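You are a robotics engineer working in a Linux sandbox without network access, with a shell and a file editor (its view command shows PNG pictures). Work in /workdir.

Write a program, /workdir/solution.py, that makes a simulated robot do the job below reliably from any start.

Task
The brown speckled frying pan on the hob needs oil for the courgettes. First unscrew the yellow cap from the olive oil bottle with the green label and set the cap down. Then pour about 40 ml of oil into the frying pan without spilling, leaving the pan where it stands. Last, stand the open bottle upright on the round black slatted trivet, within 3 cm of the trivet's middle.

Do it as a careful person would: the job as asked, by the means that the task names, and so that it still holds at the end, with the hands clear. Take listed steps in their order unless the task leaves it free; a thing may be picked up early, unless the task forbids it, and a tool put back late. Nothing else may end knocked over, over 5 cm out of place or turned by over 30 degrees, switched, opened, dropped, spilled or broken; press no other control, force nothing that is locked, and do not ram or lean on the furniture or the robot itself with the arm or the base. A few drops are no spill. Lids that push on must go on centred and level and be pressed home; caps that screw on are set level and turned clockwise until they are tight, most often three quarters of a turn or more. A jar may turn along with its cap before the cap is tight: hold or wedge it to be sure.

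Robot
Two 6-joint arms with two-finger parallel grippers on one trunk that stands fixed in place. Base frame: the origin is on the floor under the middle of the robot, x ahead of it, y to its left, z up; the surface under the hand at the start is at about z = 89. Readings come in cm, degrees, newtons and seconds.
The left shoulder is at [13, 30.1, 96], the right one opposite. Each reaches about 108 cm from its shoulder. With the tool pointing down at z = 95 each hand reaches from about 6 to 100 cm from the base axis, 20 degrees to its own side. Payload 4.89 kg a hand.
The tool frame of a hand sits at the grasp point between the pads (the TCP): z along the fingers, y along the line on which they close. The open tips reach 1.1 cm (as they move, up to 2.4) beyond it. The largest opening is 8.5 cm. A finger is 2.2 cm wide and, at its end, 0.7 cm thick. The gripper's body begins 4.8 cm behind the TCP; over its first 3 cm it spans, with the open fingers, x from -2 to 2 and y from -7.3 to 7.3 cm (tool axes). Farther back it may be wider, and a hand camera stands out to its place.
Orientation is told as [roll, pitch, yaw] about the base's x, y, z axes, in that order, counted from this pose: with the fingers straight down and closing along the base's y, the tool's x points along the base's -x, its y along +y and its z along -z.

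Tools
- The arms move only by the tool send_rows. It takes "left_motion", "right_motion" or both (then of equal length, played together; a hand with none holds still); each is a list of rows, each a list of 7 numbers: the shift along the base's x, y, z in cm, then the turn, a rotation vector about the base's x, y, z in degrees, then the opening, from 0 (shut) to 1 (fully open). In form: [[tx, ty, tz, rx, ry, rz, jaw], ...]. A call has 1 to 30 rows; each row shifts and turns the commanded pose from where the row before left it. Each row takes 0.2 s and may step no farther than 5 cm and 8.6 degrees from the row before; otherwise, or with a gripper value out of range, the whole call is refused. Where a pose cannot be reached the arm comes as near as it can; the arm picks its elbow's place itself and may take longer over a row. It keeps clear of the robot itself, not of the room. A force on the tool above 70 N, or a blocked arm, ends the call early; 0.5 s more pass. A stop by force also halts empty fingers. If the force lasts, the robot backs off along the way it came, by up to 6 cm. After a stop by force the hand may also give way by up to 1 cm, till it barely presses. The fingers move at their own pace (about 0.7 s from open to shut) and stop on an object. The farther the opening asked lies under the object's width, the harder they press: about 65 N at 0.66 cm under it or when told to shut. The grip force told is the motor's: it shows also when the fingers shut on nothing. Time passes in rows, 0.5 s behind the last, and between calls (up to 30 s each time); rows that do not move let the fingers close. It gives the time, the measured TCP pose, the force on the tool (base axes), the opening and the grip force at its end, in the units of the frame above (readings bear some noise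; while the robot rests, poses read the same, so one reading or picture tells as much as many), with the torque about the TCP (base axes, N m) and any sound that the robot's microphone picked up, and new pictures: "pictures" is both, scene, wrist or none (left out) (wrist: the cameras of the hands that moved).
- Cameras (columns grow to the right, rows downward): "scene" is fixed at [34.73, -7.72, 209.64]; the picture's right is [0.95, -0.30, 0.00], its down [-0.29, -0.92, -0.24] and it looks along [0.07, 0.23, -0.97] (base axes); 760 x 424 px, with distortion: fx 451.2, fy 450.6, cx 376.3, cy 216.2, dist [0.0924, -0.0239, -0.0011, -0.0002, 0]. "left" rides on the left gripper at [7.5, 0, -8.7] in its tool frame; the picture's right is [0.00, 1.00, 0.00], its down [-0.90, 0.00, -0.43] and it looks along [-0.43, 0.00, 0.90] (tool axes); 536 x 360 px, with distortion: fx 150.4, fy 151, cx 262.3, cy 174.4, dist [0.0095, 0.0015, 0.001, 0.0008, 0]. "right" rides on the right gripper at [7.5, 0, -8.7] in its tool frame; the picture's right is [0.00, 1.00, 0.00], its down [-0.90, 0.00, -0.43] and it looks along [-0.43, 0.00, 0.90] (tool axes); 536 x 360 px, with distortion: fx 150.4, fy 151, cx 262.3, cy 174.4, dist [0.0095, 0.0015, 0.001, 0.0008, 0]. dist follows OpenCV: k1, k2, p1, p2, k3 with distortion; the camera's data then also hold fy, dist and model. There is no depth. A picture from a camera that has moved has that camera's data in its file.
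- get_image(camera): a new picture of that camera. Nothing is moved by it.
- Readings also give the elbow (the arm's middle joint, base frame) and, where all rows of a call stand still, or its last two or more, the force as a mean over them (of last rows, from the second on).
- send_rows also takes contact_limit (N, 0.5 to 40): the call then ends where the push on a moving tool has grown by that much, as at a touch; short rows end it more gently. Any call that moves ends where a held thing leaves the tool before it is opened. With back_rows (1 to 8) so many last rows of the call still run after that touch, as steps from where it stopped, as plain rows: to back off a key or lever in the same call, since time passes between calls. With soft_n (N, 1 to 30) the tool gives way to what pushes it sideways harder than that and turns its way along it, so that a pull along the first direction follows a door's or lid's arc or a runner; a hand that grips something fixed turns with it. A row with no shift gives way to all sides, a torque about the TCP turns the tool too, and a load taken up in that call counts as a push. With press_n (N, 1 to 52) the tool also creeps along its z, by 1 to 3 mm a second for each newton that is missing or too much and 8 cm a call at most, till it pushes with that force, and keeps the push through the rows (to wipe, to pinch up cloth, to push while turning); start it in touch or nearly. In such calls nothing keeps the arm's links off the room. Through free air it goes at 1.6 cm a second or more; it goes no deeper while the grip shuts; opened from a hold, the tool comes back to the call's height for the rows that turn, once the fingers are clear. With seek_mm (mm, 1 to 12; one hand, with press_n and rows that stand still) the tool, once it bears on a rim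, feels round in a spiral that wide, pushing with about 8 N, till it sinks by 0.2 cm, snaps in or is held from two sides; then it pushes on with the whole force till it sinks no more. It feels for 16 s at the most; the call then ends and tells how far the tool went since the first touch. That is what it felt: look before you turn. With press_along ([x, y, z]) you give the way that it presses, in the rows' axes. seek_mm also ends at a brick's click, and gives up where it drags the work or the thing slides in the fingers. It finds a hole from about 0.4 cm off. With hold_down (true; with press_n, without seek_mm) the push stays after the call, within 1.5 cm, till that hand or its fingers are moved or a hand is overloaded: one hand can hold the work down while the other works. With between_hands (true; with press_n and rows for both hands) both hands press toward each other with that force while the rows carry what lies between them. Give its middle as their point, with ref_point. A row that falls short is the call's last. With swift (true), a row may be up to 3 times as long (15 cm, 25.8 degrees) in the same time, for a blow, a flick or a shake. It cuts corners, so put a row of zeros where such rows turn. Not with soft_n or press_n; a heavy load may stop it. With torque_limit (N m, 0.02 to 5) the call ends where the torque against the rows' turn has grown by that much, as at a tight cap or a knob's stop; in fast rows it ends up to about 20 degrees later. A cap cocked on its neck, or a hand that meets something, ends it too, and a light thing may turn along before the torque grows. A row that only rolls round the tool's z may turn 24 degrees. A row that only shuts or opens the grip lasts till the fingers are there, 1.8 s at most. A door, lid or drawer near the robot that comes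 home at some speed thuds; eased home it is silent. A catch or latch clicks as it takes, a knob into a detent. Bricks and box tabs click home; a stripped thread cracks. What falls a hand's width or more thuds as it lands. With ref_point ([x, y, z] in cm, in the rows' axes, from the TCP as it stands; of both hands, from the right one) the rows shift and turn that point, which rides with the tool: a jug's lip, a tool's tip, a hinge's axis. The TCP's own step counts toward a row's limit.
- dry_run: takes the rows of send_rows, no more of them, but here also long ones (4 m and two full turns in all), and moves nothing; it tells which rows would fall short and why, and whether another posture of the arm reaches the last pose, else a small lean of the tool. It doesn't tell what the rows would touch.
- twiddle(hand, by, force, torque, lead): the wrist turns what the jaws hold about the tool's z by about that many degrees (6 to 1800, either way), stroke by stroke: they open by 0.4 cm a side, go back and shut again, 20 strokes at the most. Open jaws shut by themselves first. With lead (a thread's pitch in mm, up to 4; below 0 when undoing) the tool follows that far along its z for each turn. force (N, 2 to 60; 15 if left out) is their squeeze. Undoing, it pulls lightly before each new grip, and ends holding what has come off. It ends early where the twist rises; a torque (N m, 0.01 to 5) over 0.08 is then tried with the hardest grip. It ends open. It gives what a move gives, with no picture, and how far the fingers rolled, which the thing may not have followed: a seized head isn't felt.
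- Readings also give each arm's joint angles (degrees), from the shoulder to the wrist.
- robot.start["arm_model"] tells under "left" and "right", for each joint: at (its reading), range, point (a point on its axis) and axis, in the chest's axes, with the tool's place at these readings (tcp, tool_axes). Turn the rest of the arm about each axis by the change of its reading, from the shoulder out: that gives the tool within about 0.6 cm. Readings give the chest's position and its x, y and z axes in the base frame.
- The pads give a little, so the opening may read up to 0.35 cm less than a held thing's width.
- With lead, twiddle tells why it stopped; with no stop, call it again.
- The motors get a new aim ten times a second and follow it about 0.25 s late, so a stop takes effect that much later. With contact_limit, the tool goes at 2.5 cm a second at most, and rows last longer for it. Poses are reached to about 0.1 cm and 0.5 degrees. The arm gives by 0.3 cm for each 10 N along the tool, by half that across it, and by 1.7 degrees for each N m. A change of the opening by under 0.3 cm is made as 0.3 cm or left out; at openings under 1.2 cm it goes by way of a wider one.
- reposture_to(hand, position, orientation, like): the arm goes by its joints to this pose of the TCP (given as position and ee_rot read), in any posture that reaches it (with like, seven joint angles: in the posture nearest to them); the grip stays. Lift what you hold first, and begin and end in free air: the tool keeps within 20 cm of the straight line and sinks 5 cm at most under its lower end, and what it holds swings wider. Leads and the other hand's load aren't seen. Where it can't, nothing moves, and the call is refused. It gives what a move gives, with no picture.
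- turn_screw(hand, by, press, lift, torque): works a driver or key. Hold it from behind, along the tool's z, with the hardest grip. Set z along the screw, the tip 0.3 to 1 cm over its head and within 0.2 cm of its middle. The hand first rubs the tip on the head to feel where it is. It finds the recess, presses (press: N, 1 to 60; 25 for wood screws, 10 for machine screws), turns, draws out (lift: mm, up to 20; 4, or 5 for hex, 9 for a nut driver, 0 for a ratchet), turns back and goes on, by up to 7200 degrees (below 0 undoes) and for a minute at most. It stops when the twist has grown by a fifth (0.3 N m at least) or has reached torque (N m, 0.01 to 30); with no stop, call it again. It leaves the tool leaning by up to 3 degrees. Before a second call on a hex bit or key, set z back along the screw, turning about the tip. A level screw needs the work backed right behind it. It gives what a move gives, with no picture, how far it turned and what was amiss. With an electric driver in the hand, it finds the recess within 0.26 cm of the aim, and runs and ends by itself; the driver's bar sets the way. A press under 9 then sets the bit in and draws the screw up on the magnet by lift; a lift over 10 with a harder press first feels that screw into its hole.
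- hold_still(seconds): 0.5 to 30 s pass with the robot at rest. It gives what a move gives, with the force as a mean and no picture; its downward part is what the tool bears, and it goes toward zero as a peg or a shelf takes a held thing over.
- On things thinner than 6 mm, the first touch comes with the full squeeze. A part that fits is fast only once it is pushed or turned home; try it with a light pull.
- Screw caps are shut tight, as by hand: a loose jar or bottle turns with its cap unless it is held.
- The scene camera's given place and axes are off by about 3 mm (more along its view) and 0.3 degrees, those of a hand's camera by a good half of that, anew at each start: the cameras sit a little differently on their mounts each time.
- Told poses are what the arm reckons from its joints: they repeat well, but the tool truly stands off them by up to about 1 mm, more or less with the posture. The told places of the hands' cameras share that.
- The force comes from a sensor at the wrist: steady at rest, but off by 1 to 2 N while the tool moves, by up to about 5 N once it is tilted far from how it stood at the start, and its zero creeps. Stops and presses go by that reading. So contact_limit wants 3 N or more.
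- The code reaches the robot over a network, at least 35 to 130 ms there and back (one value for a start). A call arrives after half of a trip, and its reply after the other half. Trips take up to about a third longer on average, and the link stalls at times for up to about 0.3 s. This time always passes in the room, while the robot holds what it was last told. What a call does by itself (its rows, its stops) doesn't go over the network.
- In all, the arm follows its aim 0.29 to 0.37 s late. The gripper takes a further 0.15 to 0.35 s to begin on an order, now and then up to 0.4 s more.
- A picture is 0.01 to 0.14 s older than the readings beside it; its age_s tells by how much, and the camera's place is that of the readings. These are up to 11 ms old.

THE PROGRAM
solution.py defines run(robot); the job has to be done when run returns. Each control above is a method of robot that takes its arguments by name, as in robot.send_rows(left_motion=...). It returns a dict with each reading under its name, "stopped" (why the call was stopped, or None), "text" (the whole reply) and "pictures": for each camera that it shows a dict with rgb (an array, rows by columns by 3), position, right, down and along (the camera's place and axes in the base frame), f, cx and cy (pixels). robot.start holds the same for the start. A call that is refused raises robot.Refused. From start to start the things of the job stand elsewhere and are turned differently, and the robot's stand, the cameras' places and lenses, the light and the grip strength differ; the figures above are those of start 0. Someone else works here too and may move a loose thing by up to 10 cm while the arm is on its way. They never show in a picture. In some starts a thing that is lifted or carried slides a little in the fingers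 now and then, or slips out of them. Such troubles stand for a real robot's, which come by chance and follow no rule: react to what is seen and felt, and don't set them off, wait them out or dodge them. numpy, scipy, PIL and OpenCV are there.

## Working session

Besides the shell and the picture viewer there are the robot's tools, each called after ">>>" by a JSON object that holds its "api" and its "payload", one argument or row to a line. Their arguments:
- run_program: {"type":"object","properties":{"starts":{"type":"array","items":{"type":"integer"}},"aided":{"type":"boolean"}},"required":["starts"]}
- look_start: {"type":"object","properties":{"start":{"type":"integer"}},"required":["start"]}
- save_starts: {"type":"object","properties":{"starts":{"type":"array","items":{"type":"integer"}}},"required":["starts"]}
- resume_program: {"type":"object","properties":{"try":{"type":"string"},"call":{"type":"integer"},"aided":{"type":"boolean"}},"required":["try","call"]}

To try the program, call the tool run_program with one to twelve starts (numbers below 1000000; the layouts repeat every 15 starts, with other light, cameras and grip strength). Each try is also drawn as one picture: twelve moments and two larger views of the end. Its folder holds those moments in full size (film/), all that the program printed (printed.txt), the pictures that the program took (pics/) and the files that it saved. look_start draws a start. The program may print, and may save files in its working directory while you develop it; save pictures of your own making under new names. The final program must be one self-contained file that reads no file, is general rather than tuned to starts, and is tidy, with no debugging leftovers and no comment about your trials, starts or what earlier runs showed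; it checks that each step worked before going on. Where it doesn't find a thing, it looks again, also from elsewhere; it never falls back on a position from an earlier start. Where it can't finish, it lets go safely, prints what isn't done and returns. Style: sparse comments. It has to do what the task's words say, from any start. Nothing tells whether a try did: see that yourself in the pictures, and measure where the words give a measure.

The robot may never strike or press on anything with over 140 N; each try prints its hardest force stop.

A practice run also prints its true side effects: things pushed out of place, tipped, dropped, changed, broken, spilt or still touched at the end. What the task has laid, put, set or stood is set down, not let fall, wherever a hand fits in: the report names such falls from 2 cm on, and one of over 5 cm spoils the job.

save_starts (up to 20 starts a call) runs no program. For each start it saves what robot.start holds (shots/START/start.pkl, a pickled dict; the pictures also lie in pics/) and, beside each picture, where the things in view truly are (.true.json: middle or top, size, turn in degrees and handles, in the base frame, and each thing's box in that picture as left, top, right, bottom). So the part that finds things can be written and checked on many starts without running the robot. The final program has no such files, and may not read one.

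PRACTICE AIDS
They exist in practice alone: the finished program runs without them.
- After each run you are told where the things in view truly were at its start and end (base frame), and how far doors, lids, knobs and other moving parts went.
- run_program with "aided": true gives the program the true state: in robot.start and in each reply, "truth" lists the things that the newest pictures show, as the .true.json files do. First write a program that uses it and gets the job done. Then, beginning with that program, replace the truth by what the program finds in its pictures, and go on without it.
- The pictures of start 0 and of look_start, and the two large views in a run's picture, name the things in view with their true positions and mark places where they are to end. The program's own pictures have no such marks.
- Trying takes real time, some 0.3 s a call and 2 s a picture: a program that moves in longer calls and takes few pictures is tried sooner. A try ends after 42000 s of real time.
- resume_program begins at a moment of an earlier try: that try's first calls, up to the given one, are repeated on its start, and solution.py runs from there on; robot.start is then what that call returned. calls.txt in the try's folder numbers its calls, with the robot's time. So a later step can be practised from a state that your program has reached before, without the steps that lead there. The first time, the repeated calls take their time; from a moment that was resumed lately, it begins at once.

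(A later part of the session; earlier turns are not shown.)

>>> {"api": "run_program", "payload": {
  "starts": [60,61,62,64,65,66,67,68,69,72,74,78]
}}

```text
start 60: the program ran to its end; ended at 208 s after 98 calls; force stops 0; side effects: none; picture: runs/024_start60/film.png
truly, at the start (base frame, cm): olive oil bottle middle [40.9, 23.3, 102.9], turned 61.0 degrees; frying pan middle [85.6, 43.0, 97.2], turned 159.0 degrees; trivet top [41.1, -2.2, 90.8], turned -149.0 degrees; lid middle [40.9, 23.3, 116.1], turned 61.0 degrees; courgette slice middle [59.6, -37.2, 92.7], turned -118.0 degrees; yellow gas valve middle [47.0, 55.9, 116.8], turned to 0.0 degrees (shut 0.0, open 90.0); courgette slice middle [61.7, -36.4, 92.6], turned -128.0 degrees; courgette slice middle [62.5, -36.4, 92.5], turned -128.0 degrees; courgette slice middle [59.1, -40.2, 92.2], turned -133.0 degrees; courgette slice middle [65.2, -36.0, 91.6], turned 162.0 degrees; courgette slice middle [58.2, -42.9, 91.3], turned -73.0 degrees; straight courgette middle [38.6, -39.9, 91.5], turned -90.0 degrees; courgette slice middle [66.2, -36.5, 91.3], turned 162.0 degrees; courgette slice middle [60.1, -42.7, 91.2], turned -83.0 degrees; courgette slice middle [59.8, -44.5, 91.9], turned -83.0 degrees; courgette slice middle [67.0, -40.6, 92.7], turned -110.0 degrees
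truly, at the end (base frame, cm): olive oil bottle middle [40.6, -2.3, 104.7], turned -45.0 degrees; frying pan middle [85.6, 43.0, 97.2], turned 159.0 degrees; trivet middle [41.1, -2.2, 89.9], turned -149.0 degrees; front right knob middle [55.4, 0.4, 91.7], turned to 0.0 degrees (shut 0.0, open 170.0); lid middle [42.1, -20.2, 90.0], turned 157.0 degrees; back right knob middle [55.4, 8.4, 91.7], turned to 0.0 degrees (shut 0.0, open 170.0); middle knob middle [55.4, 16.4, 91.7], turned to 0.0 degrees (shut 0.0, open 170.0); back left knob middle [55.4, 24.4, 91.7], turned to 0.0 degrees (shut 0.0, open 170.0); courgette slice middle [57.2, -37.9, 93.2], turned 167.0 degrees; straight courgette middle [38.6, -39.9, 91.5], turned -90.0 degrees; courgette slice middle [59.6, -37.2, 92.7], turned -118.0 degrees; courgette slice middle [61.7, -36.4, 92.6], turned -128.0 degrees; courgette slice middle [59.1, -40.2, 92.2], turned -133.0 degrees; courgette slice middle [62.5, -36.4, 92.5], turned -128.0 degrees; courgette slice middle [58.2, -42.9, 91.3], turned -73.0 degrees; courgette slice middle [60.1, -42.7, 91.2], turned -83.0 degrees
truly, parts that move: yellow gas valve turns from 0 (shut) to 90 (open) degrees: 0 at the start, 0 to 0 on the way, 0 at the end; hood light switch slides from 0 (shut) to 20 (open) mm: 20 at the start, 20 to 20 on the way, 20 at the end; front left knob turns from 0 (shut) to 170 (open) degrees: 0 at the start, 0 to 0 on the way, 0 at the end; back left knob turns from 0 (shut) to 170 (open) degrees: 0 at the start, 0 to 0 on the way, 0 at the end; middle knob turns from 0 (shut) to 170 (open) degrees: 0 at the start, 0 to 0 on the way, 0 at the end; back right knob turns from 0 (shut) to 170 (open) degrees: 0 at the start, 0 to 0 on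 the way, 0 at the end; front right knob turns from 0 (shut) to 170 (open) degrees: 0 at the start, 0 to 0 on the way, 0 at the end; oven temperature dial turns from 0 (shut) to 260 (open) degrees: 0 at the start, 0 to 0 on the way, 0 at the end
Poured about 43 ml.
The bottle stands about 0.3 cm from the middle of the trivet.

start 61: the program ran to its end; ended at 214 s after 98 calls; force stops 0; side effects: none; picture: runs/024_start61/film.png
truly, at the start (base frame, cm): olive oil bottle middle [43.8, 30.2, 102.9], turned -122.0 degrees; frying pan middle [95.6, 43.0, 97.2], turned 159.0 degrees; trivet top [50.7, -0.1, 90.8], turned -24.0 degrees; lid middle [43.8, 30.2, 116.1], turned -122.0 degrees; yellow gas valve middle [57.0, 55.8, 116.8], turned to 0.0 degrees (shut 0.0, open 90.0); trivet middle [50.7, -0.1, 89.9], turned -24.0 degrees; front right knob middle [65.4, 0.4, 91.7], turned to 0.0 degrees (shut 0.0, open 170.0)
truly, at the end (base frame, cm): olive oil bottle middle [50.0, 0.0, 104.7], turned 137.0 degrees; frying pan middle [95.6, 43.0, 97.2], turned 159.0 degrees; trivet middle [50.7, -0.1, 89.9], turned -24.0 degrees; oven temperature dial middle [31.7, -0.6, 79.6], turned to 0.0 degrees (shut 0.0, open 260.0); lid middle [42.1, -20.3, 90.0], turned -29.0 degrees; front right knob middle [65.4, 0.4, 91.7], turned to 0.0 degrees (shut 0.0, open 170.0); back right knob middle [65.4, 8.4, 91.7], turned to 0.0 degrees (shut 0.0, open 170.0); middle knob middle [65.4, 16.4, 91.7], turned to 0.0 degrees (shut 0.0, open 170.0); back left knob middle [65.4, 24.4, 91.7], turned to 0.0 degrees (shut 0.0, open 170.0); straight courgette middle [48.6, -39.9, 91.5], turned -90.0 degrees; courgette slice middle [69.6, -37.2, 92.7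], turned -118.0 degrees; courgette slice middle [71.7, -36.5, 92.6], turned -128.0 degrees; courgette slice middle [72.5, -36.4, 92.5], turned -128.0 degrees; courgette slice middle [69.1, -40.2, 92.2], turned -133.0 degrees; oven mode dial middle [31.7, 33.4, 79.6], turned to 0.0 degrees (shut 0.0, open 270.0); steel lid middle [81.2, -5.8, 103.8], turned -90.0 degrees
truly, parts that move: yellow gas valve turns from 0 (shut) to 90 (open) degrees: 0 at the start, 0 to 0 on the way, 0 at the end; front right knob turns from 0 (shut) to 170 (open) degrees: 0 at the start, 0 to 0 on the way, 0 at the end; front left knob turns from 0 (shut) to 170 (open) degrees: 0 at the start, 0 to 0 on the way, 0 at the end; back left knob turns from 0 (shut) to 170 (open) degrees: 0 at the start, 0 to 0 on the way, 0 at the end; middle knob turns from 0 (shut) to 170 (open) degrees: 0 at the start, 0 to 0 on the way, 0 at the end; back right knob turns from 0 (shut) to 170 (open) degrees: 0 at the start, 0 to 0 on the way, 0 at the end; oven mode dial turns from 0 (shut) to 270 (open) degrees: 0 at the start, 0 to 0 on the way, 0 at the end; oven temperature dial turns from 0 (shut) to 260 (open) degrees: 0 at the start, 0 to 0 on the way, 0 at the end
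Poured about 41 ml.
The bottle stands about 0.6 cm from the middle of the trivet.

start 62: the program ran to its end; ended at 206 s after 98 calls; force stops 0; side effects: none; picture: runs/024_start62/film.png
truly, at the start (base frame, cm): olive oil bottle middle [42.2, 25.8, 102.9], turned -12.0 degrees; frying pan middle [85.6, 43.0, 97.2], turned 159.0 degrees; trivet top [39.4, -12.4, 90.8], turned -169.0 degrees; lid middle [42.2, 25.8, 116.1], turned -12.0 degrees; yellow gas valve middle [47.0, 55.9, 116.8], turned to 0.0 degrees (shut 0.0, open 90.0); straight courgette middle [38.6, -39.9, 91.5], turned -90.0 degrees; front left knob middle [55.4, 32.4, 91.7], turned to 0.0 degrees (shut 0.0, open 170.0); trivet middle [39.4, -12.4, 89.9], turned -169.0 degrees; back left knob middle [55.4, 24.4, 91.7], turned to 0.0 degrees (shut 0.0, open 170.0); courgette slice middle [59.6, -37.2, 92.7], turned -118.0 degrees; courgette slice middle [59.1, -40.2, 92.2], turned -133.0 degrees; courgette slice middle [61.7, -36.4, 92.6], turned -128.0 degrees; courgette slice middle [62.5, -36.4, 92.5], turned -128.0 degrees; middle knob middle [55.4, 16.4, 91.7], turned to 0.0 degrees (shut 0.0, open 170.0); courgette slice middle [58.2, -42.9, 91.3], turned -73.0 degrees
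truly, at the end (base frame, cm): olive oil bottle middle [38.7, -12.8, 104.7], turned -131.0 degrees; frying pan middle [85.6, 43.0, 97.2], turned 159.0 degrees; trivet middle [39.4, -12.4, 89.9], turned -169.0 degrees; lid middle [44.6, -25.6, 90.0], turned 79.0 degrees; front right knob middle [55.4, 0.4, 91.7], turned to 0.0 degrees (shut 0.0, open 170.0); back right knob middle [55.4, 8.4, 91.7], turned to 0.0 degrees (shut 0.0, open 170.0); straight courgette middle [38.6, -39.9, 91.5], turned -90.0 degrees; courgette slice middle [59.6, -37.2, 92.7], turned -118.0 degrees; courgette slice middle [59.1, -40.2, 92.2], turned -133.0 degrees; middle knob middle [55.4, 16.4, 91.7], turned to 0.0 degrees (shut 0.0, open 170.0); courgette slice middle [61.7, -36.4, 92.6], turned -128.0 degrees; courgette slice middle [58.2, -42.9, 91.3], turned -73.0 degrees; courgette slice middle [59.8, -44.5, 91.9], turned -83.0 degrees; courgette slice middle [62.5, -36.4, 92.5], turned -128.0 degrees; courgette slice middle [60.5, -47.3, 91.9], turned -33.0 degrees; courgette slice middle [60.8, -48.2, 92.0], turned -38.0 degrees
truly, parts that move: yellow gas valve turns from 0 (shut) to 90 (open) degrees: 0 at the start, 0 to 0 on the way, 0 at the end; front left knob turns from 0 (shut) to 170 (open) degrees: 0 at the start, 0 to 0 on the way, 0 at the end; back left knob turns from 0 (shut) to 170 (open) degrees: 0 at the start, 0 to 0 on the way, 0 at the end; middle knob turns from 0 (shut) to 170 (open) degrees: 0 at the start, 0 to 0 on the way, 0 at the end; back right knob turns from 0 (shut) to 170 (open) degrees: 0 at the start, 0 to 0 on the way, 0 at the end; front right knob turns from 0 (shut) to 170 (open) degrees: 0 at the start, 0 to 0 on the way, 0 at the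 end
Poured about 39 ml.
The bottle stands about 0.0 cm from the middle of the trivet.

start 64: the program ran to its end; ended at 198 s after 81 calls; force stops 0; side effects: olive oil tipped; spilled 142 ml or g; olive oil was dropped, not set down; something was spilt; picture: runs/024_start64/film.png
truly, at the start (base frame, cm): olive oil bottle middle [35.6, 49.0, 102.9], turned 52.0 degrees; frying pan middle [85.6, 48.0, 97.2], turned 159.0 degrees; trivet top [41.6, 17.4, 90.8], turned -175.0 degrees; lid middle [35.6, 49.0, 116.1], turned 52.0 degrees; yellow gas valve middle [47.0, 60.8, 116.8], turned to 0.0 degrees (shut 0.0, open 90.0); front right knob middle [55.4, 5.4, 91.7], turned to 0.0 degrees (shut 0.0, open 170.0); trivet middle [41.6, 17.4, 89.9], turned -175.0 degrees; steel lid middle [71.3, -0.8, 103.8], turned -90.0 degrees; back right knob middle [55.4, 13.4, 91.7], turned to 0.0 degrees (shut 0.0, open 170.0); middle knob middle [55.4, 21.4, 91.7], turned to 0.0 degrees (shut 0.0, open 170.0)
truly, at the end (base frame, cm): olive oil bottle middle [79.2, 26.1, 95.4], turned 17.0 degrees; frying pan middle [85.6, 48.0, 97.2], turned 159.0 degrees; trivet top [41.6, 17.4, 90.8], turned -175.0 degrees; trivet middle [41.6, 17.4, 89.9], turned -175.0 degrees; front right knob middle [55.4, 5.4, 91.7], turned to 0.0 degrees (shut 0.0, open 170.0); back right knob middle [55.4, 13.4, 91.7], turned to 0.0 degrees (shut 0.0, open 170.0); middle knob middle [55.4, 21.4, 91.7], turned to 0.0 degrees (shut 0.0, open 170.0); lid middle [42.2, -18.9, 90.0], turned 143.0 degrees; oven temperature dial middle [21.7, 4.4, 79.6], turned to 0.0 degrees (shut 0.0, open 260.0); back left knob middle [55.4, 29.4, 91.7], turned to 0.0 degrees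 (shut 0.0, open 170.0); steel lid middle [71.3, -0.8, 103.8], turned -90.0 degrees; straight courgette middle [38.6, -34.9, 91.5], turned -90.0 degrees; steel pot middle [71.3, -0.8, 97.7], turned -87.0 degrees; front left knob middle [55.4, 37.4, 91.7], turned to 0.0 degrees (shut 0.0, open 170.0); courgette slice middle [59.6, -32.2, 92.7], turned -118.0 degrees; courgette slice middle [59.1, -35.2, 92.2], turned -133.0 degrees
truly, parts that move: yellow gas valve turns from 0 (shut) to 90 (open) degrees: 0 at the start, 0 to 0 on the way, 0 at the end; front right knob turns from 0 (shut) to 170 (open) degrees: 0 at the start, 0 to 0 on the way, 0 at the end; back right knob turns from 0 (shut) to 170 (open) degrees: 0 at the start, 0 to 0 on the way, 0 at the end; middle knob turns from 0 (shut) to 170 (open) degrees: 0 at the start, 0 to 0 on the way, 0 at the end; hood light switch slides from 0 (shut) to 20 (open) mm: 20 at the start, 20 to 20 on the way, 20 at the end; hood fan switch slides from 0 (shut) to 20 (open) mm: 0 at the start, 0 to 0 on the way, 0 at the end; back left knob turns from 0 (shut) to 170 (open) degrees: 0 at the start, 0 to 0 on the way, 0 at the end; front left knob turns from 0 (shut) to 170 (open) degrees: 0 at the start, 0 to 0 on the way, 0 at the end
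Stopped: the left hand did not get through (stopped in row 24 (left hand): the held thing left the tool; the commanded pose is now the measured one). Not done: pour the oil; stand the bottle on the trivet.

start 65: the program ran to its end; ended at 198 s after 95 calls; force stops 0; side effects: none; picture: runs/024_start65/film.png
truly, at the start (base frame, cm): olive oil bottle middle [35.8, 18.0, 102.9], turned -147.0 degrees; frying pan middle [90.6, 43.0, 97.2], turned 159.0 degrees; trivet top [38.3, -4.6, 90.8], turned -70.0 degrees; lid middle [35.8, 18.0, 116.1], turned -147.0 degrees; yellow gas valve middle [52.0, 55.9, 116.8], turned to 0.0 degrees (shut 0.0, open 90.0); courgette slice middle [64.6, -37.2, 92.7], turned -118.0 degrees; straight courgette middle [43.6, -39.9, 91.5], turned -90.0 degrees; courgette slice middle [66.7, -36.4, 92.6], turned -128.0 degrees; courgette slice middle [64.1, -40.2, 92.2], turned -133.0 degrees; courgette slice middle [67.5, -36.4, 92.5], turned -128.0 degrees; courgette slice middle [63.2, -42.9, 91.3], turned -73.0 degrees; courgette slice middle [70.2, -36.0, 91.6], turned 162.0 degrees; courgette slice middle [64.8, -44.5, 91.9], turned -83.0 degrees; courgette slice middle [71.0, -43.0, 93.2], turned -111.0 degrees; courgette slice middle [72.0, -40.6, 92.7], turned -110.0 degrees; courgette slice middle [71.6, -41.6, 92.9], turned -110.0 degrees
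truly, at the end (base frame, cm): olive oil bottle middle [38.7, -5.1, 104.7], turned 104.0 degrees; frying pan middle [90.6, 43.0, 97.2], turned 159.0 degrees; trivet top [38.3, -4.6, 90.8], turned -70.0 degrees; trivet middle [38.3, -4.6, 89.9], turned -70.0 degrees; oven temperature dial middle [26.7, -0.6, 79.6], turned to 0.0 degrees (shut 0.0, open 260.0); lid middle [42.1, -20.0, 90.0], turned -58.0 degrees; front right knob middle [60.4, 0.4, 91.7], turned to 0.0 degrees (shut 0.0, open 170.0); back right knob middle [60.4, 8.4, 91.7], turned to 0.0 degrees (shut 0.0, open 170.0); straight courgette middle [43.6, -39.9, 91.5], turned -90.0 degrees; middle knob middle [60.4, 16.4, 91.7], turned to 0.0 degrees (shut 0.0, open 170.0); courgette slice middle [64.6, -37.2, 92.7], turned -118.0 degrees; courgette slice middle [66.7, -36.4, 92.6], turned -128.0 degrees; oven mode dial middle [26.7, 33.4, 79.6], turned to 0.0 degrees (shut 0.0, open 270.0); back left knob middle [60.4, 24.4, 91.7], turned to 0.0 degrees (shut 0.0, open 170.0); courgette slice middle [67.5, -36.4, 92.5], turned -128.0 degrees; courgette slice middle [70.2, -36.0, 91.6], turned 162.0 degrees
truly, parts that move: yellow gas valve turns from 0 (shut) to 90 (open) degrees: 0 at the start, 0 to 0 on the way, 0 at the end; hood light switch slides from 0 (shut) to 20 (open) mm: 20 at the start, 20 to 20 on the way, 20 at the end; front left knob turns from 0 (shut) to 170 (open) degrees: 0 at the start, 0 to 0 on the way, 0 at the end; back left knob turns from 0 (shut) to 170 (open) degrees: 0 at the start, 0 to 0 on the way, 0 at the end; hood fan switch slides from 0 (shut) to 20 (open) mm: 0 at the start, 0 to 0 on the way, 0 at the end; middle knob turns from 0 (shut) to 170 (open) degrees: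 0 at the start, 0 to 0 on the way, 0 at the end; back right knob turns from 0 (shut) to 170 (open) degrees: 0 at the start, 0 to 0 on the way, 0 at the end; front right knob turns from 0 (shut) to 170 (open) degrees: 0 at the start, 0 to 0 on the way, 0 at the end
Poured about 42 ml.
The bottle stands about 0.6 cm from the middle of the trivet.

start 66: the program ran to its end; ended at 216 s after 101 calls; force stops 0; side effects: none; picture: runs/024_start66/film.png
truly, at the start (base frame, cm): olive oil bottle middle [51.0, 15.5, 102.9], turned 24.0 degrees; frying pan middle [90.6, 43.0, 97.2], turned 159.0 degrees; trivet top [46.6, -4.5, 90.8], turned 20.0 degrees; lid middle [51.0, 15.5, 116.1], turned 24.0 degrees; yellow gas valve middle [52.0, 55.8, 116.8], turned to 0.0 degrees (shut 0.0, open 90.0); trivet middle [46.6, -4.5, 89.9], turned 20.0 degrees; front left knob middle [60.4, 32.4, 91.7], turned to 0.0 degrees (shut 0.0, open 170.0); back left knob middle [60.4, 24.4, 91.7], turned to 0.0 degrees (shut 0.0, open 170.0); front right knob middle [60.4, 0.4, 91.7], turned to 0.0 degrees (shut 0.0, open 170.0); back right knob middle [60.4, 8.4, 91.7], turned to 0.0 degrees (shut 0.0, open 170.0); middle knob middle [60.4, 16.4, 91.7], turned to 0.0 degrees (shut 0.0, open 170.0)
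truly, at the end (base frame, cm): olive oil bottle middle [46.1, -4.7, 104.7], turned -96.0 degrees; frying pan middle [90.6, 43.0, 97.2], turned 159.0 degrees; trivet middle [46.6, -4.5, 89.9], turned 20.0 degrees; lid middle [42.1, -21.0, 90.0], turned 115.0 degrees; front right knob middle [60.4, 0.4, 91.7], turned to 0.0 degrees (shut 0.0, open 170.0); back right knob middle [60.4, 8.4, 91.7], turned to 0.0 degrees (shut 0.0, open 170.0); middle knob middle [60.4, 16.4, 91.7], turned to 0.0 degrees (shut 0.0, open 170.0); courgette slice middle [62.2, -37.9, 93.2], turned 167.0 degrees; straight courgette middle [43.6, -39.9, 91.5], turned -90.0 degrees; courgette slice middle [64.6, -37.2, 92.7], turned -118.0 degrees; courgette slice middle [66.7, -36.5, 92.6], turned -128.0 degrees; back left knob middle [60.4, 24.4, 91.7], turned to 0.0 degrees (shut 0.0, open 170.0); courgette slice middle [64.1, -40.2, 92.2], turned -133.0 degrees; courgette slice middle [67.5, -36.4, 92.5], turned -128.0 degrees; courgette slice middle [63.2, -42.9, 91.3], turned -73.0 degrees; courgette slice middle [65.1, -42.7, 91.2], turned -84.0 degrees
truly, parts that move: yellow gas valve turns from 0 (shut) to 90 (open) degrees: 0 at the start, 0 to 0 on the way, 0 at the end; front left knob turns from 0 (shut) to 170 (open) degrees: 0 at the start, 0 to 0 on the way, 0 at the end; back left knob turns from 0 (shut) to 170 (open) degrees: 0 at the start, 0 to 0 on the way, 0 at the end; front right knob turns from 0 (shut) to 170 (open) degrees: 0 at the start, 0 to 0 on the way, 0 at the end; back right knob turns from 0 (shut) to 170 (open) degrees: 0 at the start, 0 to 0 on the way, 0 at the end; middle knob turns from 0 (shut) to 170 (open) degrees: 0 at the start, 0 to 0 on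 the way, 0 at the end; oven temperature dial turns from 0 (shut) to 260 (open) degrees: 0 at the start, 0 to 0 on the way, 0 at the end; oven mode dial turns from 0 (shut) to 270 (open) degrees: 0 at the start, 0 to 0 on the way, 0 at the end
Poured about 39 ml.
The bottle stands about 0.2 cm from the middle of the trivet.

start 67: the program ran to its end; ended at 218 s after 101 calls; force stops 0; side effects: none; picture: runs/024_start67/film.png
truly, at the start (base frame, cm): olive oil bottle middle [39.6, 41.2, 102.9], turned -156.0 degrees; frying pan middle [90.6, 43.0, 97.2], turned 159.0 degrees; trivet top [38.3, -7.6, 90.8], turned -107.0 degrees; lid middle [39.6, 41.2, 116.1], turned -156.0 degrees; yellow gas valve middle [52.0, 55.9, 116.8], turned to 0.0 degrees (shut 0.0, open 90.0); trivet middle [38.3, -7.6, 89.9], turned -107.0 degrees
truly, at the end (base frame, cm): olive oil bottle middle [38.7, -8.2, 104.7], turned 76.0 degrees; frying pan middle [90.6, 43.0, 97.2], turned 159.0 degrees; trivet top [38.3, -7.6, 90.8], turned -107.0 degrees; trivet middle [38.3, -7.6, 89.9], turned -107.0 degrees; lid middle [42.1, -21.6, 90.0], turned -64.0 degrees; oven temperature dial middle [26.7, -0.6, 79.6], turned to 0.0 degrees (shut 0.0, open 260.0); straight courgette middle [43.6, -39.9, 91.5], turned -90.0 degrees; front right knob middle [60.4, 0.4, 91.7], turned to 0.0 degrees (shut 0.0, open 170.0); back right knob middle [60.4, 8.4, 91.7], turned to 0.0 degrees (shut 0.0, open 170.0); courgette slice middle [62.2, -37.9, 93.2], turned 167.0 degrees; courgette slice middle [64.6, -37.2, 92.7], turned -118.0 degrees; courgette slice middle [64.1, -40.2, 92.2], turned -133.0 degrees; middle knob middle [60.4, 16.4, 91.7], turned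 to 0.0 degrees (shut 0.0, open 170.0); courgette slice middle [66.7, -36.4, 92.6], turned -128.0 degrees; courgette slice middle [63.2, -42.9, 91.3], turned -73.0 degrees; courgette slice middle [67.5, -36.4, 92.5], turned -128.0 degrees
truly, parts that move: yellow gas valve turns from 0 (shut) to 90 (open) degrees: 0 at the start, 0 to 0 on the way, 0 at the end; front left knob turns from 0 (shut) to 170 (open) degrees: 0 at the start, 0 to 0 on the way, 0 at the end; back left knob turns from 0 (shut) to 170 (open) degrees: 0 at the start, 0 to 0 on the way, 0 at the end; middle knob turns from 0 (shut) to 170 (open) degrees: 0 at the start, 0 to 0 on the way, 0 at the end; back right knob turns from 0 (shut) to 170 (open) degrees: 0 at the start, 0 to 0 on the way, 0 at the end; front right knob turns from 0 (shut) to 170 (open) degrees: 0 at the start, 0 to 0 on the way, 0 at the end; oven mode dial turns from 0 (shut) to 270 (open) degrees: 0 at the start, 0 to 0 on the way, 0 at the end; oven temperature dial turns from 0 (shut) to 260 (open) degrees: 0 at the start, 0 to 0 on the way, 0 at the end
Poured about 45 ml.
The bottle stands about 0.6 cm from the middle of the trivet.

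start 68: the program ran to its end; ended at 202 s after 98 calls; force stops 0; side effects: none; picture: runs/024_start68/film.png
truly, at the start (base frame, cm): olive oil bottle middle [27.3, 23.8, 102.9], turned 50.0 degrees; frying pan middle [85.6, 48.0, 97.2], turned 159.0 degrees; trivet top [42.3, -2.0, 90.8], turned 169.0 degrees; lid middle [27.3, 23.8, 116.1], turned 50.0 degrees; yellow gas valve middle [47.0, 60.9, 116.8], turned to 0.0 degrees (shut 0.0, open 90.0); straight courgette middle [38.6, -34.9, 91.5], turned -90.0 degrees; front left knob middle [55.4, 37.4, 91.7], turned to 0.0 degrees (shut 0.0, open 170.0); courgette slice middle [59.6, -32.2, 92.7], turned -118.0 degrees; courgette slice middle [59.1, -35.2, 92.2], turned -133.0 degrees; back left knob middle [55.4, 29.4, 91.7], turned to 0.0 degrees (shut 0.0, open 170.0); courgette slice middle [61.7, -31.4, 92.6], turned -128.0 degrees; courgette slice middle [58.2, -37.9, 91.3], turned -73.0 degrees; courgette slice middle [62.5, -31.4, 92.5], turned -128.0 degrees; courgette slice middle [59.8, -39.5, 91.9], turned -83.0 degrees; courgette slice middle [60.5, -42.3, 91.9], turned -33.0 degrees; courgette slice middle [60.8, -43.2, 92.0], turned -38.0 degrees
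truly, at the end (base frame, cm): olive oil bottle middle [42.3, -2.0, 104.7], turned -59.0 degrees; frying pan middle [85.6, 48.0, 97.2], turned 159.0 degrees; trivet top [42.3, -2.0, 90.8], turned 169.0 degrees; trivet middle [42.3, -2.0, 89.9], turned 169.0 degrees; front right knob middle [55.4, 5.4, 91.7], turned to 0.0 degrees (shut 0.0, open 170.0); lid middle [42.0, -20.1, 90.0], turned 138.0 degrees; back right knob middle [55.4, 13.4, 91.7], turned to 0.0 degrees (shut 0.0, open 170.0); middle knob middle [55.4, 21.4, 91.7], turned to 0.0 degrees (shut 0.0, open 170.0); straight courgette middle [38.6, -34.9, 91.5], turned -90.0 degrees; courgette slice middle [59.6, -32.2, 92.7], turned -118.0 degrees; courgette slice middle [61.7, -31.4, 92.6], turned -128.0 degrees; courgette slice middle [59.1, -35.2, 92.2], turned -133.0 degrees; courgette slice middle [62.5, -31.4, 92.5], turned -128.0 degrees; courgette slice middle [58.2, -37.9, 91.3], turned -73.0 degrees; courgette slice middle [59.8, -39.5, 91.9], turned -83.0 degrees; back left knob middle [55.4, 29.4, 91.7], turned to 0.0 degrees (shut 0.0, open 170.0)
truly, parts that move: yellow gas valve turns from 0 (shut) to 90 (open) degrees: 0 at the start, 0 to 0 on the way, 0 at the end; front left knob turns from 0 (shut) to 170 (open) degrees: 0 at the start, 0 to 0 on the way, 0 at the end; back left knob turns from 0 (shut) to 170 (open) degrees: 0 at the start, 0 to 0 on the way, 0 at the end; hood light switch slides from 0 (shut) to 20 (open) mm: 20 at the start, 20 to 20 on the way, 20 at the end; hood fan switch slides from 0 (shut) to 20 (open) mm: 0 at the start, 0 to 0 on the way, 0 at the end; middle knob turns from 0 (shut) to 170 (open) degrees: 0 at the start, 0 to 0 on the way, 0 at the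 end; back right knob turns from 0 (shut) to 170 (open) degrees: 0 at the start, 0 to 0 on the way, 0 at the end; front right knob turns from 0 (shut) to 170 (open) degrees: 0 at the start, 0 to 0 on the way, 0 at the end
Poured about 38 ml.
The bottle stands about 0.2 cm from the middle of the trivet.

start 69: the program ran to its end; ended at 215 s after 98 calls; force stops 0; side effects: none; picture: runs/024_start69/film.png
truly, at the start (base frame, cm): olive oil bottle middle [54.1, 40.8, 102.9], turned 46.0 degrees; frying pan middle [95.6, 43.0, 97.2], turned 159.0 degrees; trivet top [51.4, 2.3, 90.8], turned 141.0 degrees; lid middle [54.1, 40.8, 116.1], turned 46.0 degrees; yellow gas valve middle [57.0, 55.8, 116.8], turned to 0.0 degrees (shut 0.0, open 90.0); trivet middle [51.4, 2.3, 89.9], turned 141.0 degrees
truly, at the end (base frame, cm): olive oil bottle middle [50.6, 2.1, 104.7], turned -58.0 degrees; frying pan middle [95.6, 43.0, 97.2], turned 159.0 degrees; trivet middle [51.4, 2.3, 89.9], turned 141.0 degrees; lid middle [42.2, -19.9, 90.0], turned 137.0 degrees; front right knob middle [65.4, 0.4, 91.7], turned to 0.0 degrees (shut 0.0, open 170.0); back right knob middle [65.4, 8.4, 91.7], turned to 0.0 degrees (shut 0.0, open 170.0); middle knob middle [65.4, 16.4, 91.7], turned to 0.0 degrees (shut 0.0, open 170.0); back left knob middle [65.4, 24.4, 91.7], turned to 0.0 degrees (shut 0.0, open 170.0); straight courgette middle [48.6, -39.9, 91.5], turned -90.0 degrees; courgette slice middle [69.6, -37.2, 92.7], turned -118.0 degrees; oven mode dial middle [31.7, 33.4, 79.6], turned to 0.0 degrees (shut 0.0, open 270.0); courgette slice middle [71.7, -36.5, 92.6], turned -128.0 degrees; steel lid middle [81.2, -5.8, 103.8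], turned -90.0 degrees; courgette slice middle [72.5, -36.4, 92.5], turned -128.0 degrees; front left knob middle [65.4, 32.4, 91.7], turned to 0.0 degrees (shut 0.0, open 170.0); courgette slice middle [69.1, -40.2, 92.2], turned -133.0 degrees
truly, parts that move: yellow gas valve turns from 0 (shut) to 90 (open) degrees: 0 at the start, 0 to 0 on the way, 0 at the end; hood light switch slides from 0 (shut) to 20 (open) mm: 20 at the start, 20 to 20 on the way, 20 at the end; front left knob turns from 0 (shut) to 170 (open) degrees: 0 at the start, 0 to 0 on the way, 0 at the end; back left knob turns from 0 (shut) to 170 (open) degrees: 0 at the start, 0 to 0 on the way, 0 at the end; middle knob turns from 0 (shut) to 170 (open) degrees: 0 at the start, 0 to 0 on the way, 0 at the end; back right knob turns from 0 (shut) to 170 (open) degrees: 0 at the start, 0 to 0 on the way, 0 at the end; oven mode dial turns from 0 (shut) to 270 (open) degrees: 0 at the start, 0 to 0 on the way, 0 at the end; front right knob turns from 0 (shut) to 170 (open) degrees: 0 at the start, 0 to 0 on the way, 0 at the end
Poured about 41 ml.
The bottle stands about 0.6 cm from the middle of the trivet.

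start 72: the program ran to its end; ended at 202 s after 95 calls; force stops 0; side effects: none; picture: runs/024_start72/film.png
truly, at the start (base frame, cm): olive oil bottle middle [43.9, 36.9, 102.9], turned -5.0 degrees; frying pan middle [90.6, 43.0, 97.2], turned 159.0 degrees; trivet top [47.8, -10.8, 90.8], turned 145.0 degrees; lid middle [43.9, 36.9, 116.1], turned -5.0 degrees; trivet middle [47.8, -10.8, 89.9], turned 145.0 degrees; yellow gas valve middle [52.0, 55.8, 116.8], turned to 0.0 degrees (shut 0.0, open 90.0); front right knob middle [60.4, 0.4, 91.7], turned to 0.0 degrees (shut 0.0, open 170.0); back right knob middle [60.4, 8.4, 91.7], turned to 0.0 degrees (shut 0.0, open 170.0)
truly, at the end (base frame, cm): olive oil bottle middle [47.7, -10.9, 104.7], turned -117.0 degrees; frying pan middle [90.6, 43.0, 97.2], turned 159.0 degrees; lid middle [34.2, -14.4, 90.0], turned 87.0 degrees; trivet middle [47.8, -10.8, 89.9], turned 145.0 degrees; front right knob middle [60.4, 0.4, 91.7], turned to 0.0 degrees (shut 0.0, open 170.0); back right knob middle [60.4, 8.4, 91.7], turned to 0.0 degrees (shut 0.0, open 170.0); middle knob middle [60.4, 16.4, 91.7], turned to 0.0 degrees (shut 0.0, open 170.0); straight courgette middle [43.6, -39.9, 91.5], turned -90.0 degrees; courgette slice middle [64.6, -37.2, 92.7], turned -118.0 degrees; courgette slice middle [64.1, -40.2, 92.2], turned -133.0 degrees; courgette slice middle [66.7, -36.5, 92.6], turned -128.0 degrees; courgette slice middle [67.5, -36.4, 92.5], turned -128.0 degrees; courgette slice middle [63.2, -42.9, 91.3], turned -73.0 degrees; courgette slice middle [64.8, -44.5, 91.9], turned -83.0 degrees; courgette slice middle [65.5, -47.3, 91.9], turned -33.0 degrees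; courgette slice middle [71.0, -43.0, 93.2], turned -111.0 degrees
truly, parts that move: yellow gas valve turns from 0 (shut) to 90 (open) degrees: 0 at the start, 0 to 0 on the way, 0 at the end; front right knob turns from 0 (shut) to 170 (open) degrees: 0 at the start, 0 to 0 on the way, 0 at the end; back right knob turns from 0 (shut) to 170 (open) degrees: 0 at the start, 0 to 0 on the way, 0 at the end; front left knob turns from 0 (shut) to 170 (open) degrees: 0 at the start, 0 to 0 on the way, 0 at the end; back left knob turns from 0 (shut) to 170 (open) degrees: 0 at the start, 0 to 0 on the way, 0 at the end; middle knob turns from 0 (shut) to 170 (open) degrees: 0 at the start, 0 to 0 on the way, 0 at the end; oven mode dial turns from 0 (shut) to 270 (open) degrees: 0 at the start, 0 to 0 on the way, 0 at the end; oven temperature dial turns from 0 (shut) to 260 (open) degrees: 0 at the start, 0 to 0 on the way, 0 at the end
Poured about 41 ml.
The bottle stands about 0.2 cm from the middle of the trivet.

start 74: the program ran to its end; ended at 209 s after 98 calls; force stops 0; side effects: none; picture: runs/024_start74/film.png
truly, at the start (base frame, cm): olive oil bottle middle [26.9, 36.4, 102.9], turned -130.0 degrees; frying pan middle [85.6, 43.0, 97.2], turned 159.0 degrees; trivet top [34.3, -4.0, 90.8], turned 154.0 degrees; lid middle [26.9, 36.4, 116.1], turned -130.0 degrees; yellow gas valve middle [47.0, 55.9, 116.8], turned to 0.0 degrees (shut 0.0, open 90.0); courgette slice middle [59.6, -37.2, 92.7], turned -118.0 degrees; courgette slice middle [61.7, -36.4, 92.6], turned -128.0 degrees; courgette slice middle [62.5, -36.4, 92.5], turned -128.0 degrees; courgette slice middle [59.1, -40.2, 92.2], turned -133.0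 degrees; courgette slice middle [65.2, -36.0, 91.6], turned 162.0 degrees; courgette slice middle [58.2, -42.9, 91.3], turned -73.0 degrees; straight courgette middle [38.6, -39.9, 91.5], turned -90.0 degrees; courgette slice middle [59.8, -44.5, 91.9], turned -83.0 degrees; courgette slice middle [67.0, -40.6, 92.7], turned -110.0 degrees; courgette slice middle [66.6, -41.6, 92.9], turned -110.0 degrees; courgette slice middle [66.0, -43.0, 93.2], turned -111.0 degrees
truly, at the end (base frame, cm): olive oil bottle middle [34.3, -4.7, 104.7], turned 108.0 degrees; frying pan middle [85.6, 43.0, 97.2], turned 159.0 degrees; trivet top [34.3, -4.0, 90.8], turned 154.0 degrees; trivet middle [34.3, -4.0, 89.9], turned 154.0 degrees; oven temperature dial middle [21.7, -0.6, 79.6], turned to 0.0 degrees (shut 0.0, open 260.0); lid middle [42.7, -20.4, 90.0], turned -40.0 degrees; front right knob middle [55.4, 0.4, 91.7], turned to 0.0 degrees (shut 0.0, open 170.0); back right knob middle [55.4, 8.4, 91.7], turned to 0.0 degrees (shut 0.0, open 170.0); straight courgette middle [38.6, -39.9, 91.5], turned -90.0 degrees; middle knob middle [55.4, 16.4, 91.7], turned to 0.0 degrees (shut 0.0, open 170.0); courgette slice middle [59.6, -37.2, 92.7], turned -118.0 degrees; courgette slice middle [61.7, -36.4, 92.6], turned -128.0 degrees; courgette slice middle [62.5, -36.4, 92.5], turned -128.0 degrees; back left knob middle [55.4, 24.4, 91.7], turned to 0.0 degrees (shut 0.0, open 170.0); oven mode dial middle [21.7, 33.4, 79.6], turned to 0.0 degrees (shut 0.0, open 270.0); courgette slice middle [65.2, -36.0, 91.6], turned 162.0 degrees
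truly, parts that move: yellow gas valve turns from 0 (shut) to 90 (open) degrees: 0 at the start, 0 to 0 on the way, 0 at the end; hood light switch slides from 0 (shut) to 20 (open) mm: 20 at the start, 20 to 20 on the way, 20 at the end; hood fan switch slides from 0 (shut) to 20 (open) mm: 0 at the start, 0 to 0 on the way, 0 at the end; front left knob turns from 0 (shut) to 170 (open) degrees: 0 at the start, 0 to 0 on the way, 0 at the end; back left knob turns from 0 (shut) to 170 (open) degrees: 0 at the start, 0 to 0 on the way, 0 at the end; middle knob turns from 0 (shut) to 170 (open) degrees: 0 at the start, 0 to 0 on the way, 0 at the end; back right knob turns from 0 (shut) to 170 (open) degrees: 0 at the start, 0 to 0 on the way, 0 at the end; front right knob turns from 0 (shut) to 170 (open) degrees: 0 at the start, 0 to 0 on the way, 0 at the end
Poured about 40 ml.
The bottle stands about 0.3 cm from the middle of the trivet.

start 78: the program ran to its end; ended at 214 s after 98 calls; force stops 0; side effects: none; picture: runs/024_start78/film.png
truly, at the start (base frame, cm): olive oil bottle middle [37.4, 38.2, 102.9], turned 85.0 degrees; frying pan middle [90.6, 43.0, 97.2], turned 159.0 degrees; trivet top [42.1, -5.7, 90.8], turned -130.0 degrees; lid middle [37.4, 38.2, 116.1], turned 85.0 degrees; courgette slice middle [64.6, -37.2, 92.7], turned -118.0 degrees; straight courgette middle [43.6, -39.9, 91.5], turned -90.0 degrees; courgette slice middle [66.7, -36.4, 92.6], turned -128.0 degrees; courgette slice middle [64.1, -40.2, 92.2], turned -133.0 degrees; courgette slice middle [67.5, -36.4, 92.5], turned -128.0 degrees; courgette slice middle [63.2, -42.9, 91.3], turned -73.0 degrees; courgette slice middle [70.2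, -36.0, 91.6], turned 162.0 degrees; courgette slice middle [64.8, -44.5, 91.9], turned -83.0 degrees; courgette slice middle [71.0, -43.0, 93.2], turned -111.0 degrees; courgette slice middle [72.0, -40.6, 92.7], turned -110.0 degrees; courgette slice middle [71.6, -41.6, 92.9], turned -110.0 degrees; courgette slice middle [70.9, -39.8, 91.6], turned 86.0 degrees
truly, at the end (base frame, cm): olive oil bottle middle [42.3, -5.9, 104.7], turned -23.0 degrees; frying pan middle [90.6, 43.0, 97.2], turned 159.0 degrees; trivet top [42.1, -5.7, 90.8], turned -130.0 degrees; trivet middle [42.1, -5.7, 89.9], turned -130.0 degrees; oven temperature dial middle [26.7, -0.6, 79.6], turned to 0.0 degrees (shut 0.0, open 260.0); lid middle [41.9, -20.8, 90.0], turned 175.0 degrees; front right knob middle [60.4, 0.4, 91.7], turned to 0.0 degrees (shut 0.0, open 170.0); back right knob middle [60.4, 8.4, 91.7], turned to 0.0 degrees (shut 0.0, open 170.0); straight courgette middle [43.6, -39.9, 91.5], turned -90.0 degrees; middle knob middle [60.4, 16.4, 91.7], turned to 0.0 degrees (shut 0.0, open 170.0); courgette slice middle [64.6, -37.2, 92.7], turned -118.0 degrees; courgette slice middle [64.1, -40.2, 92.2], turned -133.0 degrees; courgette slice middle [66.7, -36.4, 92.6], turned -128.0 degrees; courgette slice middle [67.5, -36.4, 92.5], turned -128.0 degrees; courgette slice middle [63.2, -42.9, 91.3], turned -73.0 degrees; back left knob middle [60.4, 24.4, 91.7], turned to 0.0 degrees (shut 0.0, open 170.0)
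truly, parts that move: yellow gas valve turns from 0 (shut) to 90 (open) degrees: 0 at the start, 0 to 0 on the way, 0 at the end; hood light switch slides from 0 (shut) to 20 (open) mm: 20 at the start, 20 to 20 on the way, 20 at the end; front left knob turns from 0 (shut) to 170 (open) degrees: 0 at the start, 0 to 0 on the way, 0 at the end; back left knob turns from 0 (shut) to 170 (open) degrees: 0 at the start, 0 to 0 on the way, 0 at the end; middle knob turns from 0 (shut) to 170 (open) degrees: 0 at the start, 0 to 0 on the way, 0 at the end; back right knob turns from 0 (shut) to 170 (open) degrees: 0 at the start, 0 to 0 on the way, 0 at the end; front right knob turns from 0 (shut) to 170 (open) degrees: 0 at the start, 0 to 0 on the way, 0 at the end; oven mode dial turns from 0 (shut) to 270 (open) degrees: 0 at the start, 0 to 0 on the way, 0 at the end
Poured about 41 ml.
The bottle stands about 0.2 cm from the middle of the trivet.
```

```bash
cd /workdir; tail -34 runs/024_start64/calls.txt | tr '\n' ';'; ls runs/024_start64/pics | grep png | tr '\n' ' '; cat runs/024_start64/pics/$(ls runs/024_start64/pics | grep json | tail -1) | cut -c1-600; cd dev; python3 - <<'E'
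import glob,cv2,numpy as np
F=[f for f in sorted(glob.glob('/workdir/runs/024_start64/pics/*_left.png'))][-8:]
ims=[]
for f in F:
    im=cv2.resize(cv2.imread(f),(402,270)); cv2.putText(im,f.split('/')[-1],(3,14),0,.5,(0,255,255),1); ims.append(im)
ims.append(ims[0]*0)
cv2.imwrite('/tmp/a.png',np.vstack([np.hstack(ims[i:i+3]) for i in (0,3,6)]))
E
```

```text
48 124.7 s send_rows;49 126.3 s send_rows;50 127.7 s send_rows;51 127.8 s get_image;52 132.4 s send_rows;53 133.8 s send_rows;54 134.9 s hold_still;55 138.4 s send_rows;56 139.5 s hold_still;57 140.6 s hold_still;58 145.6 s send_rows;59 148.0 s send_rows;60 148.1 s get_image;61 149.2 s send_rows;62 149.4 s get_image;63 155.4 s send_rows;64 156.4 s send_rows;65 156.5 s get_image;66 162.6 s send_rows;67 163.6 s send_rows;68 163.7 s get_image;69 169.8 s send_rows;70 170.8 s send_rows;71 170.8 s get_image;72 176.9 s send_rows;73 177.9 s send_rows;74 178.0 s get_image;75 183.4 s send_rows;76 184.4 s send_rows;77 189.8 s send_rows;78 192.2 s send_rows;79 193.4 s hold_still;80 195.4 s send_rows;81 197.6 s send_rows;000_left.png 000_right.png 000_scene.png 003_left.png 006_left.png 008_left.png 010_left.png 013_left.png 016_left.png 018_right.png 036_right.png 043_right.png 050_right.png 053_right.png 065_right.png 077_left.png 079_left.png 083_left.png 086_left.png 090_left.png 093_left.png {"position": [71.24, 42.04, 122.01], "right": [-0.0296, -0.6532, 0.7567], "down": [-0.6396, -0.5693, -0.5165], "along": [0.7681, -0.4993, -0.4009], "f": 150.4, "cx": 262.3, "cy": 174.4, "fy": 151.0, "dist": [0.0095, 0.0015, 0.001, 0.0008, 0], "model": "radial", "age_s": 0.042}
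```

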